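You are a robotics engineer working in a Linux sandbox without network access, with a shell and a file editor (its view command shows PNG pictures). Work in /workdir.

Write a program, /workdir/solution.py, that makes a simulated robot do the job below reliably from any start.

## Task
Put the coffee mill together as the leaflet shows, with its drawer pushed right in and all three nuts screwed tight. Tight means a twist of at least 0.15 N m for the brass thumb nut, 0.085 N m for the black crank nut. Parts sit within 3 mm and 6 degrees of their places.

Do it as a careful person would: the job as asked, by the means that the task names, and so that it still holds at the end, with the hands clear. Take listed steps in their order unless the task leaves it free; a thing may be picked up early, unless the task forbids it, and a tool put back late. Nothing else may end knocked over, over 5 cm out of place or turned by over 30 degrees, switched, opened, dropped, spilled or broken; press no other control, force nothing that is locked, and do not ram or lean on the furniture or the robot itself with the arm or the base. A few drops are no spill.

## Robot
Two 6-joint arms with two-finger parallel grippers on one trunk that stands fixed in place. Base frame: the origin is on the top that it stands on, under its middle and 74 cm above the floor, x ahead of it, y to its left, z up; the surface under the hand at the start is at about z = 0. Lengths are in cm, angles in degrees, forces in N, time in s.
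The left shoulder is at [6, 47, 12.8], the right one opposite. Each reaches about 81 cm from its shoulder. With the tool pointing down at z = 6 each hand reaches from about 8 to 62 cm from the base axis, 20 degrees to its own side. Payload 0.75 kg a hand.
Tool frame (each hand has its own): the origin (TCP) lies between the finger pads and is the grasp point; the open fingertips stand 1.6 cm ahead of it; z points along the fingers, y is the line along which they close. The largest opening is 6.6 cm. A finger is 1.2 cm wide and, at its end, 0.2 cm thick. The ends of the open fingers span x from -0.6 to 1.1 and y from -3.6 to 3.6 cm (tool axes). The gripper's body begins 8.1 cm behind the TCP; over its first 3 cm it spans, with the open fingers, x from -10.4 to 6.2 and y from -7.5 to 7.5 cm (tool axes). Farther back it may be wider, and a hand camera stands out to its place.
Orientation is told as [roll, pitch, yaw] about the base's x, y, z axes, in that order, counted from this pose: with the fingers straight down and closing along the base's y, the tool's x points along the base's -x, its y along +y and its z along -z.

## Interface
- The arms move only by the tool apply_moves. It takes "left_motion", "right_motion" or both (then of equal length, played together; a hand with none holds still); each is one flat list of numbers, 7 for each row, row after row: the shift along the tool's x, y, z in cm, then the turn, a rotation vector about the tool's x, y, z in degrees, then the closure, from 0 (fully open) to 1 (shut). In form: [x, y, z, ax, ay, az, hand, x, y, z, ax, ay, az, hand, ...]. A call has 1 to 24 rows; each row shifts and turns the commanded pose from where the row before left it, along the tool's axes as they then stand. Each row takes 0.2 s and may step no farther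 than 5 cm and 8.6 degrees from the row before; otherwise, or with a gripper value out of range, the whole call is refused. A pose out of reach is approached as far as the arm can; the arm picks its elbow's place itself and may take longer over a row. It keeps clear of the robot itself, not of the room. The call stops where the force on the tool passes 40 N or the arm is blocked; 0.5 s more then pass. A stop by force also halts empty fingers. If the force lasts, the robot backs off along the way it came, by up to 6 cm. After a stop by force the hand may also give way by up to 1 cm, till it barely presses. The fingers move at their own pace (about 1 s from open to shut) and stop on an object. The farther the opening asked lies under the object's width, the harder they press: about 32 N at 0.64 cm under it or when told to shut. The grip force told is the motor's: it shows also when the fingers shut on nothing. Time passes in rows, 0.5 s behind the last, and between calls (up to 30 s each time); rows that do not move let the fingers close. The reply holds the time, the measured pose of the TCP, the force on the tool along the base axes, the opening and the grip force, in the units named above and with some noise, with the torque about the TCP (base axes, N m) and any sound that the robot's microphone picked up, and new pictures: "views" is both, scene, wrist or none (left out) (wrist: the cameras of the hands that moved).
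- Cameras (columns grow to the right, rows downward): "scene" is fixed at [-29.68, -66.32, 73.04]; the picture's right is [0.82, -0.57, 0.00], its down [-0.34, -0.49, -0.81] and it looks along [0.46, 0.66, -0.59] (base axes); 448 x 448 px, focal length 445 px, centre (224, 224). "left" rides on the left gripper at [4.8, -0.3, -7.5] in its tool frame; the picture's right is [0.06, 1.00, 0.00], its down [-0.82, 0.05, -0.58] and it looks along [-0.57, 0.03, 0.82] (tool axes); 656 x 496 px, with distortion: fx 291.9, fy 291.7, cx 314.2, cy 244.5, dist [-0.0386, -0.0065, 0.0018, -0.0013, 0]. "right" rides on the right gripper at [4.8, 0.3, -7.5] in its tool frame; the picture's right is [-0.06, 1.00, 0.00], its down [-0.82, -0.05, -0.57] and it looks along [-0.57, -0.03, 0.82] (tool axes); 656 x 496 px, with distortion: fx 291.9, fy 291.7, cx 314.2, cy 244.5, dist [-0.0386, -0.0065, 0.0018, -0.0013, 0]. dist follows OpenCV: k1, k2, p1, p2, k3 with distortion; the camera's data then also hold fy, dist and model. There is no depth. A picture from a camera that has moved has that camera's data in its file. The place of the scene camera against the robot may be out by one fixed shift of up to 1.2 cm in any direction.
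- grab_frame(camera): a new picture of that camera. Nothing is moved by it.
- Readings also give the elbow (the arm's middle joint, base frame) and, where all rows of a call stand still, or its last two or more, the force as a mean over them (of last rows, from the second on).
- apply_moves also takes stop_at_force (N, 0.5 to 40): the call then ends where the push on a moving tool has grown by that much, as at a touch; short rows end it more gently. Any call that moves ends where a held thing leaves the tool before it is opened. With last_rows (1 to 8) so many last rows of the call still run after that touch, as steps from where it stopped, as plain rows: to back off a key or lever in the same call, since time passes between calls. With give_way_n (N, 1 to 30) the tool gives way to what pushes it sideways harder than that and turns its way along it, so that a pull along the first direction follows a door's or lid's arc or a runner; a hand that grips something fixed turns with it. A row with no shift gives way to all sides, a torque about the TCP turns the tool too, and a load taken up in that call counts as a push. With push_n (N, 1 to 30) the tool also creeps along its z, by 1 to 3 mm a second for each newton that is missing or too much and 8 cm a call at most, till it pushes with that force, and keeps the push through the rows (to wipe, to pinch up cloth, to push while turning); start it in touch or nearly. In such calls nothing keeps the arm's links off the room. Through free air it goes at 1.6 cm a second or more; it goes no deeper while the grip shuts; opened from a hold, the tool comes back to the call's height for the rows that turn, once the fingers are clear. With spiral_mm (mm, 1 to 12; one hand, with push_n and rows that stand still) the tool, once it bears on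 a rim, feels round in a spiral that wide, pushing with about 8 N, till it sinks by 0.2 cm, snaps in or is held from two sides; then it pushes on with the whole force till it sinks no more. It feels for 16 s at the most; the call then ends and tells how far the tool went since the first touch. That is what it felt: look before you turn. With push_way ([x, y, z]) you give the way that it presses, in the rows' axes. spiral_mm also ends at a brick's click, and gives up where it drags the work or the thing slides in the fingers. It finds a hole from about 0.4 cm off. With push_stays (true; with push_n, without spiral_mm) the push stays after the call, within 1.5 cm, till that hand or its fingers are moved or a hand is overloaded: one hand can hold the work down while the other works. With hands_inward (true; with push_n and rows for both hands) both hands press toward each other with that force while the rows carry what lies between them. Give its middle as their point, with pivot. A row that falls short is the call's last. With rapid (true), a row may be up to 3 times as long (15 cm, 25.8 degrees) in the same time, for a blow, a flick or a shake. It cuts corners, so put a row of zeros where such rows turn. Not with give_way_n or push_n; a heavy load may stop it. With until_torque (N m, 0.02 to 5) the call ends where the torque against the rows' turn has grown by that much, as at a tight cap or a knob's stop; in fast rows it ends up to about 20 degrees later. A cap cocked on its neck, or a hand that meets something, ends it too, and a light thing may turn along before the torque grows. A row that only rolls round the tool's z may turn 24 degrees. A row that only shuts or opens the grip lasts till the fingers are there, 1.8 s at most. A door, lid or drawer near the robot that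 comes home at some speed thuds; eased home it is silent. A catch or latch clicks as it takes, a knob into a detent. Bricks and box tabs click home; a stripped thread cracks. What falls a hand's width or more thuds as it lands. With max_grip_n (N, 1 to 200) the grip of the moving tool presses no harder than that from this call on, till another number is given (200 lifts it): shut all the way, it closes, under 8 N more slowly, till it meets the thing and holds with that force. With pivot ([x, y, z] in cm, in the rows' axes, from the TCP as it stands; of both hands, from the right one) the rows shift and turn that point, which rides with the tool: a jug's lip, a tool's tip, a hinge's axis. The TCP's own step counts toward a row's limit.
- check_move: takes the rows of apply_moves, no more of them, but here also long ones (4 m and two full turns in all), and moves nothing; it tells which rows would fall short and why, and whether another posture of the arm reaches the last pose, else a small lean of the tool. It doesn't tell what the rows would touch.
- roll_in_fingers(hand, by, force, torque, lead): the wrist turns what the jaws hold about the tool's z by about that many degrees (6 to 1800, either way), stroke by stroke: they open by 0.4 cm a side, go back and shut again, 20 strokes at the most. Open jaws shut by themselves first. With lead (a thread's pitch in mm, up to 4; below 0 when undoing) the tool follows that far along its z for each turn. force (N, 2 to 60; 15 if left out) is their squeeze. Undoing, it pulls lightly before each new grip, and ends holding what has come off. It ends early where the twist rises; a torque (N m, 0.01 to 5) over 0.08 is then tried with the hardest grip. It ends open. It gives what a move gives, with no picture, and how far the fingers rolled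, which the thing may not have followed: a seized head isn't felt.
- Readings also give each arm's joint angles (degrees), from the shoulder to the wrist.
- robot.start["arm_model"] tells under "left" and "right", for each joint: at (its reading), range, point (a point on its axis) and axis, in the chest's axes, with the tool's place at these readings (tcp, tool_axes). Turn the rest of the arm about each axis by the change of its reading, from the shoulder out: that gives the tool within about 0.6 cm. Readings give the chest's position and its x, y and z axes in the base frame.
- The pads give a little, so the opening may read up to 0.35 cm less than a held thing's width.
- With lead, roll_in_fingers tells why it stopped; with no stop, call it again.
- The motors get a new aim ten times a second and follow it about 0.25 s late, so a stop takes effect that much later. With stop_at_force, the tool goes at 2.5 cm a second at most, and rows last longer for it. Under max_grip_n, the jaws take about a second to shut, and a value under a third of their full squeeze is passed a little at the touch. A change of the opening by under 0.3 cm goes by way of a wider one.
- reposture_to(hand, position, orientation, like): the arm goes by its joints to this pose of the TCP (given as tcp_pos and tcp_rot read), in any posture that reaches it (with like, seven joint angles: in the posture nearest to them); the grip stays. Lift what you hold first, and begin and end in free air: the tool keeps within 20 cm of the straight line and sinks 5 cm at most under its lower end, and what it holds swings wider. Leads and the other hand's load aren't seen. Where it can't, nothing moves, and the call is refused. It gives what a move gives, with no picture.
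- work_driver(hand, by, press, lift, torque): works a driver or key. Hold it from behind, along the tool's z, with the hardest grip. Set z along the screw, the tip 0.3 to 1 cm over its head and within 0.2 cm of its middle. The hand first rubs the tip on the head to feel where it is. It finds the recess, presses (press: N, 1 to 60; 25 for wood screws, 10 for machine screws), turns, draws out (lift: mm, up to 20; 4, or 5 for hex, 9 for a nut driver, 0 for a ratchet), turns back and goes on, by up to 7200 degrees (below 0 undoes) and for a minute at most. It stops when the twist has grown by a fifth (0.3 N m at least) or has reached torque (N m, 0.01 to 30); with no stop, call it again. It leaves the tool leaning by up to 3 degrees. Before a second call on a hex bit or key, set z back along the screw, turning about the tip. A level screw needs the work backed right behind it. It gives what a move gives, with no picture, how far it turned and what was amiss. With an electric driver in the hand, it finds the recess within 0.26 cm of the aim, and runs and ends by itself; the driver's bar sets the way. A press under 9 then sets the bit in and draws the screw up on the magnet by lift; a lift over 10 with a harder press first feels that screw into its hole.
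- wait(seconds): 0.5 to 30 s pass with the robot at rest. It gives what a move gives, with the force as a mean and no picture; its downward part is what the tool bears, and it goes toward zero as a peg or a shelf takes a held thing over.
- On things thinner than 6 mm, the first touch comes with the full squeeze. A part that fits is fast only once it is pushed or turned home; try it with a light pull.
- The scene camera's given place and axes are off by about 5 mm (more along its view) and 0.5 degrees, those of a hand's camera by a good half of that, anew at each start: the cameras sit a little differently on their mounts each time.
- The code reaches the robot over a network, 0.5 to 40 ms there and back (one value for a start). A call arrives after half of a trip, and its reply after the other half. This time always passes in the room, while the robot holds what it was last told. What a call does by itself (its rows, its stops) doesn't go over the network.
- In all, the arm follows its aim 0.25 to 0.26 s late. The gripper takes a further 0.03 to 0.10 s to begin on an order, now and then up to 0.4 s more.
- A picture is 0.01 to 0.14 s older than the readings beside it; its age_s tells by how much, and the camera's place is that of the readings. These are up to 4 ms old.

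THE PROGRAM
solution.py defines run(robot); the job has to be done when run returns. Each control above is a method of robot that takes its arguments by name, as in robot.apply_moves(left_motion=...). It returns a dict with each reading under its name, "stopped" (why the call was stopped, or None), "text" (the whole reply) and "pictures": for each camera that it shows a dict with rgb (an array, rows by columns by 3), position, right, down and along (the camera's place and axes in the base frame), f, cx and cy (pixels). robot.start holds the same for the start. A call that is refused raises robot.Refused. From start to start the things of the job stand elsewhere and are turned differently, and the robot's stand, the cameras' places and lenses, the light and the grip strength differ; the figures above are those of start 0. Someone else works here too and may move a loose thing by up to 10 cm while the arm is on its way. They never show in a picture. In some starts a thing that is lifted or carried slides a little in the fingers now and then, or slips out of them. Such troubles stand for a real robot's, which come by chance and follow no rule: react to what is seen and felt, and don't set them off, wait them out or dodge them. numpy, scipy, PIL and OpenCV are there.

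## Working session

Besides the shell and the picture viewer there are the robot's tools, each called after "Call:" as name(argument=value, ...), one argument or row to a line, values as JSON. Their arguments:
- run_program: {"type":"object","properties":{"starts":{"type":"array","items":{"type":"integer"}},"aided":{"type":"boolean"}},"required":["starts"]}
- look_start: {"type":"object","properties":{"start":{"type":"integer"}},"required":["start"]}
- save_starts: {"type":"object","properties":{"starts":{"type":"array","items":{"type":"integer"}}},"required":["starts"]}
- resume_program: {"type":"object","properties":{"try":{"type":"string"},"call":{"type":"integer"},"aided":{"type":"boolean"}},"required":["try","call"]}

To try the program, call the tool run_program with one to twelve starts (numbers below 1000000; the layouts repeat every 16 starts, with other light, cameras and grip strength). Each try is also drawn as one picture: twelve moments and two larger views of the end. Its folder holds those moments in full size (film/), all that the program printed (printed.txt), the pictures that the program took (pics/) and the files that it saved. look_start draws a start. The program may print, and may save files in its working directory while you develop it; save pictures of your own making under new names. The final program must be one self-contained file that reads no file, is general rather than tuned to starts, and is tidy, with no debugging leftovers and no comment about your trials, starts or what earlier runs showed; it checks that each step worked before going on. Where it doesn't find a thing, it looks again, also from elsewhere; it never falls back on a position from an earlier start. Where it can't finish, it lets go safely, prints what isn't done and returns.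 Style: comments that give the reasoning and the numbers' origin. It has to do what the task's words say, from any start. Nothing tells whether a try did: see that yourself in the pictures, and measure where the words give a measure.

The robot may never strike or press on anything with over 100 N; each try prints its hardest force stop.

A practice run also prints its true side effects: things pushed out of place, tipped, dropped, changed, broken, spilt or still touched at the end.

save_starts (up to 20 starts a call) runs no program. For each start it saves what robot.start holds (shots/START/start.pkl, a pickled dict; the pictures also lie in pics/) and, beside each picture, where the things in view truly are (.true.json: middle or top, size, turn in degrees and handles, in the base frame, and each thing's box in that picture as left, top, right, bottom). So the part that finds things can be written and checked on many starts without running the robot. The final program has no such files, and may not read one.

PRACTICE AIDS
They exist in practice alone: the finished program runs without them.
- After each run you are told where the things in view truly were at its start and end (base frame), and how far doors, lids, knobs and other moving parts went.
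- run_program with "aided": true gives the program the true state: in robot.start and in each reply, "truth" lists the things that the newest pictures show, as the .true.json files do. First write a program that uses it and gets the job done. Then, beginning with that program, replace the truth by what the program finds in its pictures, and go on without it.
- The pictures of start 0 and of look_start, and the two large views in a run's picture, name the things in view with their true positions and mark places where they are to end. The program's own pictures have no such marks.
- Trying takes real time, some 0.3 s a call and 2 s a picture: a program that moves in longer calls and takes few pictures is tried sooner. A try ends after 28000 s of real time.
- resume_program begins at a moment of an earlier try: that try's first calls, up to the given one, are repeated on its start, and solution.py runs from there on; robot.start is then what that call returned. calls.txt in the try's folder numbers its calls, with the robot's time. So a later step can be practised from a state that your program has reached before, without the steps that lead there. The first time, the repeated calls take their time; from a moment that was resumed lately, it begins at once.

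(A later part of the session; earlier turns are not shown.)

```bash
cd /workdir; wc -l src/*.py; cat src/a_geo.py src/c_arm.py
```

```text
  219 src/a_geo.py
  155 src/b_vis.py
  367 src/c_arm.py
   88 src/d_parts.py
  223 src/e_find.py
  116 src/f_cell.py
  192 src/g_hand.py
  472 src/h_mill.py
 1832 total
"""Put the coffee mill together with two soft arms and their hand cameras.

The arms' readings are some degrees and millimetres off, and the parts fit to within a millimetre.
So every part is placed by sight: the outlines of the mill and of the held part are fitted in one and
the same picture, which gives the one's place against the other whatever the arm's errors are.

Units are cm, degrees and N.  A pose is a 4 x 4 matrix.
"""
import itertools
from collections import namedtuple

import cv2
import numpy as np
from scipy.spatial import cKDTree


# ------------------------------------------------------------------------------------------ geometry

inv = np.linalg.inv
norm = np.linalg.norm


def unit(v):
    v = np.asarray(v, float)
    return v / (norm(v, axis=-1, keepdims=True) + 1e-12)


def rot(vector):
    return cv2.Rodrigues(np.radians(np.asarray(vector, float)))[0]


def rotvec(pose):
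    sine = (pose[[2, 0, 1], [1, 2, 0]] - pose[[1, 2, 0], [2, 0, 1]]) / 2
    if norm(sine) < 1e-3 and pose[0, 0] + pose[1, 1] + pose[2, 2] > 2:  # OpenCV rounds tiny turns to none
        return np.degrees(sine)
    return np.degrees(cv2.Rodrigues(pose[:3, :3])[0].ravel())


def frame(point=(0, 0, 0), turn=(0, 0, 0)):
    """A pose from a point and a rotation matrix or rotation vector."""
    pose = np.eye(4)
    pose[:3, 3] = point
    pose[:3, :3] = turn if np.ndim(turn) == 2 else rot(turn)
    return pose


def twist(six):
    return frame(six[:3], six[3:6])


def flat(x, y, yaw=0.0, z=0.0):
    return frame((x, y, z), (0, 0, yaw))


def raised(pose, height):
    return frame((0, 0, height)) @ pose


def apply(pose, points):
    return np.asarray(points) @ pose[:3, :3].T + pose[:3, 3]


def gap(goal, pose):
    """Shift and turn that lead from pose to goal, along the axes that both are given in."""
    return np.concatenate([goal[:3, 3] - pose[:3, 3], rotvec(goal[:3, :3] @ pose[:3, :3].T)])


def between(start, end, share):
    step = gap(end, start) * share
    return frame(start[:3, 3] + step[:3], rot(step[3:]) @ start[:3, :3])


def bearing(start, end):
    return np.degrees(np.arctan2(end[1] - start[1], end[0] - start[0]))


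def yaw_of(pose):
    return np.degrees(np.arctan2(pose[1, 0] - pose[0, 1], pose[0, 0] + pose[1, 1]))


def tilt_of(pose):
    return np.degrees(np.arccos(np.clip(pose[2, 2], -1, 1)))


def wrap(angle, period=360):
    return (angle + period / 2) % period - period / 2


UP = np.array([0.0, 0, 1])
FINGERS_DOWN = np.diag([-1.0, 1, -1])


def hand_pose(point, yaw, lean=0.0):
    """The tool at a point, fingers down.  A lean below 0 points them away from the camera's side."""
    return frame(point, rot((0, 0, yaw)) @ rot((0, lean, 0)) @ FINGERS_DOWN)


# -------------------------------------------------------------------------------------------- shapes
# A solid is a loft: a stack of loops with equally many points, running up its outside.

def loop(radius, z, centre=(0, 0), n=36):
    angle = np.arange(n) * 2 * np.pi / n
    return np.column_stack([centre[0] + radius * np.cos(angle), centre[1] + radius * np.sin(angle),
                            np.full(n, float(z))])


def hexagon(across, z, n=36):
    """With a flat facing the x axis."""
    return loop(across / 2 / np.cos(np.radians(wrap(np.arange(n) * 360 / n, 60))), z, n=n)


def notched(radius, depth, z):
    """With twelve notches, one of them on the x axis."""
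    return loop(radius - depth * (np.arange(36) % 3 == 0), z)


def square(half, corner, z, n=36):
    angle = np.radians(np.arange(4)[:, None] * 90 + np.linspace(0, 90, n // 4)).ravel()
    signs = np.repeat([[1, 1], [-1, 1], [-1, -1], [1, -1]], n // 4, axis=0)
    rim = signs * (half - corner) + corner * np.column_stack([np.cos(angle), np.sin(angle)])
    return np.column_stack([rim, np.full(n, float(z))])


def rect(x0, x1, y0, y1, z):
    return np.array([[x1, y1, z], [x0, y1, z], [x0, y0, z], [x1, y0, z]], float)


def capped(*loops):
    return np.array([loops[0] * 0 + loops[0].mean(0), *loops, loops[-1] * 0 + loops[-1].mean(0)])


def ring(*loops):
    return np.array([*loops, loops[0]])


def turned(profile, centre=(0, 0), n=36):
    return [loop(radius, z, centre, n) for radius, z in profile]


def box(x0, x1, y0, y1, z0, z1):
    return capped(rect(x0, x1, y0, y1, z0), rect(x0, x1, y0, y1, z1))


def along_x(loft):
    """Lays a loft's z along -x, so that its x points up."""
    return loft @ rot((0, -90, 0)).T


class Shape:
    """Solids as triangles, as samples along their edges (for outlines) and as a cloud (for clearance)."""

    def __init__(self, *lofts, pitch=0.1):
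        self.lofts = lofts
        self.corners = corners = np.concatenate([loft.reshape(-1, 3) for loft in lofts])
        triangles, edges, first = [], [], 0
        for loft in lofts:
            rows, n = loft.shape[:2]
            here = first + np.arange(rows * n).reshape(rows, n)
            first += rows * n
            beside = np.roll(here, -1, 1)
            a, b, c, d = here[:-1], beside[:-1], beside[1:], here[1:]
            faces = unit(np.cross(corners[c] - corners[a], corners[d] - corners[b]))
            triangles += [np.stack(t, -1).reshape(-1, 3) for t in ((a, b, c), (a, c, d))]
            for ends, other in ((b, np.roll(faces, 1, 0)), (d, np.roll(faces, 1, 1))):
                edges.append((a.ravel(), ends.ravel(), other.reshape(-1, 3), faces.reshape(-1, 3)))
        triangles = np.concatenate(triangles)
        a, b, c = np.moveaxis(corners[triangles], 1, 0)
        area = norm(np.cross(b - a, c - a), axis=1) / 2
        self.triangles = triangles[area > 1e-7]

        # A Kronecker sequence spreads the cloud evenly over the surface: about one point per 0.3 cm^2.
        k = np.arange(np.clip(int(area.sum() / 0.3), 200, 3500)) + 0.5
        face = np.searchsorted(np.cumsum(area), k / len(k) * area.sum())
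        u, v = np.sqrt(k * 0.7549 % 1)[:, None], (k * 0.5698 % 1)[:, None]
        self.cloud = a[face] * (1 - u) + b[face] * u * (1 - v) + c[face] * u * v
        self.bounds = np.array([corners.min(0), corners.max(0)])

        start, end, side1, side2 = (np.concatenate(column) for column in zip(*edges))
        length, bend = norm(corners[start] - corners[end], axis=1), (side1 * side2).sum(1)
        count = np.where((length > 1e-5) & (bend < 0.9999), np.maximum(1, np.round(length / pitch)), 0).astype(int)
        edge = np.repeat(np.arange(len(count)), count)
        share = (np.arange(len(edge)) - np.repeat(np.cumsum(count) - count, count) + 0.5) / count[edge]
        self.ends, self.share = (start[edge], end[edge]), share[:, None]
        self.points = corners[start[edge]] * (1 - self.share) + corners[end[edge]] * self.share
        self.tangents = unit(corners[end[edge]] - corners[start[edge]])
        self.sides = side1[edge], side2[edge]
        self.outward = unit(side1[edge] + side2[edge])
        self.sharp = bend[edge] < np.cos(np.radians(28))  # gentler bends are the facets of a round

    def outline(self, pose, others=()):
        """The edge samples that a camera sees (pose: in its axes), and which of them end a face's view."""
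        to_eye = inv(pose)[:3, 3] - self.points
        faces1, faces2 = ((side * to_eye).sum(1) > 0 for side in self.sides)
        index = np.flatnonzero((faces1 != faces2) | (self.sharp & faces1 & faces2))
        lifted = apply(pose, self.points[index] + 0.015 * self.outward[index])
        seen = lifted[:, 2] > 1
        for shape, where in (*others, (self, pose)):
            seen[seen] = ~shape.hides(where, lifted[seen])
        return index[seen], (faces1 != faces2)[index[seen]]

    def hides(self, pose, points):
        """Which of these points lie behind the shape; both are given in a camera's axes."""
        corners, hidden = apply(pose, self.corners), np.zeros(len(points), bool)
        # Only points within the shape's bounds in the picture need the test against each triangle.
        rays, span = (p[:, :2] / np.maximum(p[:, 2:], 1e-3) for p in (points, corners))
        near = np.flatnonzero(((rays > span.min(0)) & (rays < span.max(0))).all(1) & (points[:, 2] > corners[:, 2].min()))
        if len(near):
            a, b, c = np.moveaxis(corners[self.triangles], 1, 0)
            normal = np.cross(b - a, c - a)
            depth = (normal * a).sum(1)
            front = depth < 0
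            points = points[near].astype(np.float32)
            covered = points @ normal[front].T.astype(np.float32) < depth[front].astype(np.float32)
            for p, q in ((a, b), (b, c), (c, a)):
                covered &= points @ np.cross(p[front], q[front]).T.astype(np.float32) <= 0
            hidden[near] = covered.any(1)
        return hidden


# ------------------------------------------------------------------------------------------ the arms

OPEN = 6.6  # the largest opening
FINGERTIP = 1.58  # ahead of the TCP


class FingerEdges:
    """The edges of the open fingers that the hand's own camera sees, as measured in its pictures."""

    def __init__(self, width):
        lines = np.array([[(0.8, 0, 1.576), (-0.02, 0, 1.576), (0, -1, 0)],  # from, to, outward
                          [(0.882, 0.21, 1.5), (1.767, 2.224, -3), (1, 0, 0)],
                          [(-0.196, 0.018, 1.394), (-2.341, 0.618, -4.5), (-1, -1, 0)],
                          [(0.93, 0.76, -4.31), (0.779, 0.637, -3.416), (-1, 0, 0)]])
        lines[:, :2, 1] += width / 2
        start, end, self.outward = np.repeat(np.concatenate([lines, lines * [1, -1, 1]]), 24, axis=0).swapaxes(0, 1)
        self.points = start + (end - start) * np.tile((np.arange(24) + 0.5) / 24, 8)[:, None]
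        self.tangents = unit(end - start)

    def outline(self, pose, others=()):
        return np.arange(len(self.points)), np.ones(len(self.points), bool)


def finger_solids(width):
    """Both fingers, slightly too thick, for what they hide from the camera."""
    blade = capped(rect(-3.16, 2.46, 0.74, 3.36, -6.5), rect(-0.19, 0.96, -0.06, 0.24, 1.64))
    bulge = np.array([(1.85, -3.7), (2.3, -4), (2.75, -4.6), (2.85, -5.3), (2.6, -6), (3.2, -7.2), (0, -7.2), (0, -3.7)])
    root = capped(*(np.insert(bulge, 1, y, axis=1) for y in (0.55, 2.6)))
    one = [loft + [0, width / 2, 0] for loft in (blade, root)]
    return Shape(*one, *((loft * [1, -1, 1])[:, ::-1] for loft in one), pitch=9)


def hand_boxes(width):
    """Boxes (low corner, high corner) round the hand in tool axes, measured in the other hand's pictures."""
    y = width / 2
    finger = np.array([[(-0.45, y, 0.8), (1.05, y + 0.55, 1.6)], [(-0.75, y, 0), (1.2, y + 0.9, 0.8)],
                       [(-1.6, y + 0.15, -2.3), (1.65, y + 1.8, 0)], [(-2.9, y + 0.4, -8.1), (2.9, y + 2.7, -2.3)]])
    body = np.array([[(-2.4, -7.5, -10.5), (2.4, 7.5, -8.1)],  # the rail
                     [(-3.5, -3, -11), (6.2, 3, -8.1)],  # the links that drive the fingers
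                     [(-10.6, -2.4, -14.5), (-3, 2.4, -9.6)],  # the housing that stands out
                     [(-3.3, -3.3, -23.5), (3.3, 3.3, -10.5)]])  # the wrist
    return np.concatenate([finger, np.sort(finger * [1, -1, 1], axis=1), body])


def box_distance(boxes, points):
    """The least distance from the boxes to the points; below 0 where a point is inside."""
    if not len(points):
        return 99.0
    beyond = np.abs(points[:, None] - boxes.mean(1)) - (boxes[:, 1] - boxes[:, 0]) / 2
    return float((norm(np.maximum(beyond, 0), axis=-1) + np.minimum(beyond.max(-1), 0)).min())


def lowest(boxes, pose):
    """The height of the boxes' lowest corner."""
    return (boxes * pose[2, :3]).min(1).sum(1).min() + pose[2, 3]


def distance_to(cloud, boxes, pose, enough):
    """The least distance from boxes to a cloud (a k-d tree), but no more than enough."""
    middles, radii = apply(pose, boxes.mean(1)), norm(boxes[:, 1] - boxes[:, 0], axis=1) / 2
    back = inv(pose)
    for k in np.flatnonzero(cloud.query(middles, distance_upper_bound=radii.max() + enough)[0] < radii + enough):
        near = cloud.data[cloud.query_ball_point(middles[k], radii[k] + max(enough, 0))]
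        enough = min(enough, box_distance(boxes[k:k + 1], apply(back, near)))
    return enough


class Trouble(Exception):
    """A step did not work; it may be worth another try."""


class Arm:
    """One arm.  Its methods take and give true poses: its readings, corrected by `errors`."""

    JOINTS = [0, 1, 3, 4, 5, 6]  # of the seven readings, the third is no joint

    def __init__(self, robot, name):
        self.robot, self.name, start = robot, name, robot.start
        model, chest = start["arm_model"][name], np.array(start["chest position"])
        self.zero, self.limits, self.hinges, axes = (np.array(model[key], float)[self.JOINTS]
                                                     for key in ("at", "range", "point", "axis"))
        self.hinges, self.axes = self.hinges + chest, unit(axes)
        self.spins = np.zeros((6, 4, 4))  # each joint's turn is the exponential of this matrix times its angle
        self.spins[:, :3, :3] = np.cross(np.eye(3), self.axes[:, None])
        self.spins[:, :3, 3] = np.cross(self.hinges, self.axes)
        left, _, right = np.linalg.svd(np.transpose(model["tool_axes"]))
        self.zero_tool = frame(model["tcp"] + chest, left @ right)
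        self.side = np.sign(self.hinges[0, 1])
        self.errors = np.zeros(9)  # what to add to the six joint readings, and a shift of the whole arm
        self.lead = np.zeros(6)  # how far each joint's aim lies ahead of the joint
        self.closure = 0.0
        self.held = self.grasp = None  # the part in the hand, and its pose in tool axes
        self.read(start)

        # The camera sits some millimetres off its told place.  The open fingers show by how much.
        view = View(start["pictures"][name])
        self.told_mount = inv(self.reading) @ view.told

        def mount(x):
            return frame(x[:3]) @ self.told_mount @ frame(turn=x[3:])

        edges = FingerEdges(self.width)
        fit = best_fit(lambda: [Outline(view, edges, lambda x: inv(mount(x)), step=dark_inside)],
                       0.4 * np.vstack([np.zeros(6), np.eye(6)[:2], -np.eye(6)[:2]]), [0.3] * 3 + [0.2] * 3,
                       (14, 8, 5, 3, 2, 1, 0.7), enough=0.85)
        self.mount, self.mount_score = mount(fit.x), fit.score

    # Kinematics

    def chain(self, joints):
        """The tool's pose as it would be read at these joint angles, its Jacobian, and the joints' places."""
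        angles = np.radians(joints - self.zero)[:, None, None]
        turns = np.eye(4) + np.sin(angles) * self.spins + (1 - np.cos(angles)) * self.spins @ self.spins
        links = np.array(list(itertools.accumulate(turns, np.matmul)))
        places = (links[:, :3, :3] @ self.hinges[..., None])[..., 0] + links[:, :3, 3]
        axes = (links[:, :3, :3] @ self.axes[..., None])[..., 0]
        pose = links[-1] @ self.zero_tool
        return pose, np.vstack([np.radians(np.cross(axes, pose[:3, 3] - places)).T, axes.T]), places

    def unchain(self, pose, joints):
        """Joint angles for a pose as it would be read, by Newton's method; None if it is out of reach."""
        joints = np.array(joints, float)
        for _ in range(14):
            here, slopes, _ = self.chain(joints)
            left = gap(pose, here)
            if np.abs(left).max() < 2e-3:
                return joints
            step = np.linalg.solve(slopes.T @ slopes + 1e-6 * np.eye(6), slopes.T @ left)
            joints += step * min(1, 45 / np.abs(step).max())
        return None

    def refined(self, pose, joints):
        """Joint angles from the reading of the tool's pose, which is finer than their own."""
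        finer = self.unchain(pose, joints)
        return joints if finer is None else finer

    def tool_at(self, joints, errors=None):
        errors = self.errors if errors is None else errors
        return frame(errors[6:]) @ self.chain(joints + errors[:6])[0]

    def joints_for(self, pose, near=None):
        """Joint readings for a true pose; None where the arm can't or shouldn't go.

        A new plan (near: None) leaves 3 degrees more to spare, for the corrections that will follow.
        """
        spare = 3 if near is None else 0
        if near is None:  # elbow up, facing the pose, and rolled about right
            near = np.array([bearing(self.hinges[0], pose[:2, 3]) * self.axes[0, 2], 10, 80, 0, 90, 0])
            here, slopes, _ = self.chain(near)
            near[5] = np.clip(gap(pose, here)[3:] @ slopes[3:, 5], -145, 145)
        joints = self.unchain(frame(-self.errors[6:]) @ pose, near + self.errors[:6])
        if joints is None:
            return None
        joints -= self.errors[:6]
        joints[5] = near[5] + wrap(joints[5] - near[5]) if abs(near[5]) < 150 else wrap(joints[5])
        # Furniture stands close behind the shoulders: leaning back by over 32 degrees meets it.
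        # An elbow or a wrist within 10 degrees of straight is near a singularity.
        low = np.maximum(self.limits[:, 0] + 2, [-180, -30, 10, -100, 10 if near[4] > 0 else -180, -180])
        high = np.minimum(self.limits[:, 1] - 2, [180, 180, 180, 100, 180 if near[4] > 0 else -10, 180])
        fits = (joints > np.minimum(low + spare, near - 0.3)) & (joints < np.maximum(high - spare, near + 0.3))
        return joints if fits.all() else None

    @property
    def tool(self):
        return self.tool_at(self.joints)

    @property
    def wound(self):
        """The last joint's angle, counted about the tool's z: the way that tightens a nut."""
        return self.joints[5] * np.sign(self.axes[5] @ self.zero_tool[:3, 2])

    def read(self, reply):
        roll, pitch, yaw = map(rot, np.diag(reply[self.name + "_tcp_rot"]))
        self.reading = frame(reply[self.name + "_tcp_pos"], yaw @ pitch @ roll @ FINGERS_DOWN)
        self.joints = self.refined(self.reading, np.array(reply[self.name + "_joint angles"])[self.JOINTS])
        self.width, self.squeeze = reply[self.name + "_width"], reply[self.name + "_finger_force"]
        self.force = np.array(reply[self.name + "_wrist_force"])
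        self.torque = np.array(reply[self.name + "_ft_torque"])

    def look(self):
        view = View(self.robot.grab_frame(camera=self.name)["pictures"][self.name])
        view.arm, view.joints = self, self.refined(view.told @ inv(self.told_mount), self.joints)
        view.pose = self.tool_at(view.joints) @ self.mount
        view.fingers = [(finger_solids(self.width), inv(self.mount))]
        return view

    # Motion

    def slack(self):
        """How far a joint's aim must lead before friction lets it move; the shoulder's grows with reach."""
        reach = norm(self.reading[:2, 3] - self.hinges[0, :2])
        return np.array([0.12, 0.2 + 0.012 * reach, 0.45, 0.12, 0.27, 0.13])

    def rows(self, path):
        """The steps (shift and turn) from each of a list of joint angles to the next."""
        poses = [self.chain(joints)[0] for joints in path]
        return [gap(inv(a) @ b, np.eye(4)) for a, b in zip(poses, poses[1:])]

    def motion(self, rows):
        return {self.name + "_motion": [float(value) for row in rows for value in (*row, self.closure)]}

    def allows(self, path):
        """Asks the robot whether it would follow a path; near its own body it would swerve."""
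        path = np.array([self.joints, *path])
        along = np.r_[0, np.cumsum(np.abs(np.diff(path, axis=0)).max(1) + 1e-6)]
        even = np.column_stack([np.interp(np.linspace(0, along[-1], 25), along, joint) for joint in path.T])
        return "short" not in self.robot.check_move(**self.motion(self.rows(even)))["text"]

    def play(self, rows, **options):
        """Plays rows with the present closure.  Returns why they stopped, or None."""
        for first in range(0, len(rows), 24):
            self.reply = self.robot.apply_moves(**self.motion(rows[first:first + 24]), **options)
            self.read(self.reply)
            if self.reply["stopped"]:
                self.lead = np.zeros(6)  # a stop sets the aim to where the arm is
                return self.reply["stopped"]
        return None

    def follow(self, path, pace=1.0, touching=False, **options):
        """Goes through a list of joint angles, with each joint's aim leading by what friction takes."""
        before, slack = self.joints, self.slack()
        aims, last = [before + self.lead], before
        for joints in path:
            # Rows of 3 cm and 7 degrees at a pace of 1.  Joints that are there already get no lead.
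            sizes = np.abs(self.rows(np.linspace(last, joints, 5))).reshape(4, 2, 3)
            count = int(np.ceil(4 * (norm(sizes, axis=2) / [3, 7]).max() / pace))
            way = np.clip((joints - last) / 0.06, -1, 1)
            aims += list(np.linspace(last, joints, max(count, 1) + 1)[1:] + slack * way)
            last = joints
        stopped = self.play(self.rows(aims + aims[-1:]), **options)  # the last row lets the arm come to rest
        if not stopped:
            self.lead, moved = aims[-1] - self.joints, self.joints - before
            if not touching:
                # A joint that has moved trails by just the slack, one that hasn't by no more than that.
                # Each call's aim scatters by some 0.1 degrees, so a short move is not believed in full.
                slack, sure = self.slack(), np.clip(np.abs(moved) / 0.1 - 0.5, 0, 1)
                trail = sure * slack * np.where(way == 0, np.sign(moved), np.sign(way))
                trail += (1 - sure) * np.clip(self.lead, -slack, slack)
                self.lead += (trail - self.lead) * min(1, 0.6 + np.abs(moved).max() / 10)
        return stopped

    def line(self, start, end, joints):
        """Joint angles along a straight line, from joints (at start) on; None if it leaves the reach."""
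        size, path = gap(end, start), [joints]
        for share in np.linspace(0, 1, 2 + int(max(norm(size[:3]) / 2.9, norm(size[3:]) / 6.9)))[1:]:
            path.append(self.joints_for(between(start, end, share), path[-1]))
            if path[-1] is None:
                return None
        return path[1:]

    def slide(self, goal, **options):
        """Goes straight to a pose.  Returns why it stopped, or None."""
        path = self.line(self.tool, goal, self.joints)
        if path is None:
            raise Trouble(f"the {self.name} arm can't go straight to {goal[:3, 3].round(1)}")
        return self.follow(path, **options)

    def glide(self, goal, until, step=0.3, back=UP):
        """Nears goal along a line, till a distance is left, in steps that each correct the last.

        Joints that keep moving one way trail steadily, so this ends within about 0.5 mm of the line;
        correcting on the spot makes them reverse, and is out by up to 3 mm.  False if it is held up.
        """
        stalls, left = 0, (self.tool - goal)[:3, 3] @ back
        while left > until + 0.1 and stalls < 2:
            before, stride = left, (left - until) / np.ceil((left - until) / step)
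            if self.slide(frame(back * (left - stride)) @ goal, pace=0.5):
                return False
            left = (self.tool - goal)[:3, 3] @ back
            stalls = stalls + 1 if before - left < 0.4 * stride else 0
        return stalls < 2

    def press(self, force, distance=0.0, turn=0.0, **options):
        """Creeps down, for about a distance at most, till it pushes with a force; it may turn its load meanwhile."""
        tool, joints = self.tool, self.joints
        down = inv(self.reading)[:3, :3] @ -UP
        rows = [np.zeros(6)] * int(np.clip(4 + distance / 0.2, 4, 24))  # it creeps about 0.2 cm in a row
        if turn:
            axis, path = frame((tool @ self.grasp)[:3, 3]), [joints]
            for angle in np.linspace(0, turn, 23)[1:]:
                step = self.joints_for(axis @ flat(0, 0, angle) @ inv(axis) @ tool, path[-1])
                path.append(path[-1] if step is None else step)
            rows = self.rows(path) + rows[:2]
        self.play(rows, push_n=force, push_way=down.tolist(), **options)
        self.lead = np.zeros(6) if self.reply["stopped"] else self.slack() * np.clip((self.joints - joints) / 0.3, -1, 1)

    def roll(self, angle, advance=0.0, **options):
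        """Turns the last joint alone, after a small advance along the fingers.  Returns why it stopped, or None."""
        count = max(1, int(np.ceil(abs(angle) / 22)))
        rows = [np.array([0, 0, advance, 0, 0, 0])] * bool(advance) + [np.array([0, 0, 0, 0, 0, angle / count])] * count
        return self.play(rows + [np.zeros(6)], **options)

    def grip(self, width, force=200):
        """Opens or shuts the fingers toward a width.  A force of 200 sets no limit."""
        self.closure = float(np.clip(1 - width / OPEN, 0, 1))
        return self.play([np.zeros(6)], max_grip_n=force)

    # Keeping clear

    def clearance(self, pose, cloud, width=None, enough=3.0):
        """The hand's least distance to a cloud and, but for the fingertips, to the table."""
        boxes = hand_boxes(self.width if width is None else width)
        return distance_to(cloud, boxes, pose, min(enough, lowest(boxes[[2, 3, 6, 7, 8, 9, 10, 11]], pose)))

    def room(self, path, cloud):
        """The least distance that hand, load and forearm keep along a path, up to 2 cm."""
        least = 2.0
        for start, end in zip(path, path[1:]):
            for joints in np.linspace(start, end, 1 + int(np.ceil(np.abs(end - start).max() / 3))):
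                pose, _, places = self.chain(joints + self.errors[:6])
                pose = frame(self.errors[6:]) @ pose
                forearm = cloud.query(np.linspace(places[2], places[4], 6), distance_upper_bound=6)[0].min()
                least = self.clearance(pose, cloud, enough=min(least, pose[2, 3] - 1.6, forearm - 4))  # 8 cm wide
                if self.held:
                    load, where = self.held.shape.bounds[None], pose @ self.grasp
                    least = distance_to(cloud, load, where, min(least, lowest(load, where)))
                if least < 0.4:
                    return least
        return least

    def rest_pose(self):
        """Well to the arm's own side, clear of the other arm's work."""
        return hand_pose((30, 41 * self.side, 21), -14 * self.side)

    def rise(self, pose, joints):
        """Joint angles straight above a pose, every 3 cm, as far as the arm reaches."""
        steps = [joints]
        while len(steps) < 8 and steps[-1] is not None:
            steps.append(self.joints_for(raised(pose, 3 * len(steps)), steps[-1]))
        return [step for step in steps if step is not None]

    def route(self, goal, cloud, near=None):
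        """A clear path to goal: straight up, across in the joints' own arcs, straight down; or None."""
        joints = self.joints_for(goal, near)
        if joints is None:
            return None
        ups, downs = self.rise(self.tool, self.joints), self.rise(goal, joints)
        rooms = [[self.room([step, step], cloud) for step in steps] for steps in (ups, downs)]
        vias = [[]] + [[self.joints_for(hand_pose((23, 27 * self.side, z), -50 * self.side))] for z in (18, 27)]
        # Low ways are short and gentle on what may fall: each 3 cm of height must gain 0.5 cm of room.
        choices = itertools.product(range(len(ups)), range(len(downs)), range(3))
        best, merit = None, -np.inf
        for cost, up, down, via in sorted((max(up, down) / 4 + (up + down) / 8 + via, up, down, via)
                                          for up, down, via in choices):
            needed = max(0.4, merit + cost)
            if min(rooms[0][up], rooms[1][down]) > needed:
                room = self.room([ups[up], *vias[via], downs[down]], cloud)
                path = ups[1:up + 1] + vias[via] + downs[down::-1]
                if room > needed and self.allows(path):
                    best, merit = path, room - cost
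        return best

    def travel(self, goal, cloud, path=None, near=None):
        path = path or self.route(goal, cloud, near)
        if path is None:
            raise Trouble(f"the {self.name} arm has no clear way to {goal[:3, 3].round(1)}")
        stopped = self.follow(path)
        if stopped:
            raise Trouble(stopped)

    def viewpoint(self, target, distance, yaw, lean=0.0, above=22):
        """The tool pose that shows a target at a distance, so many degrees above the picture's middle."""
        pose = hand_pose((0, 0, 0), yaw, lean)
        spot = distance * np.array([0, -np.sin(np.radians(above)), np.cos(np.radians(above))])
        return frame(np.asarray(target) - apply(pose @ self.mount, spot)) @ pose
```

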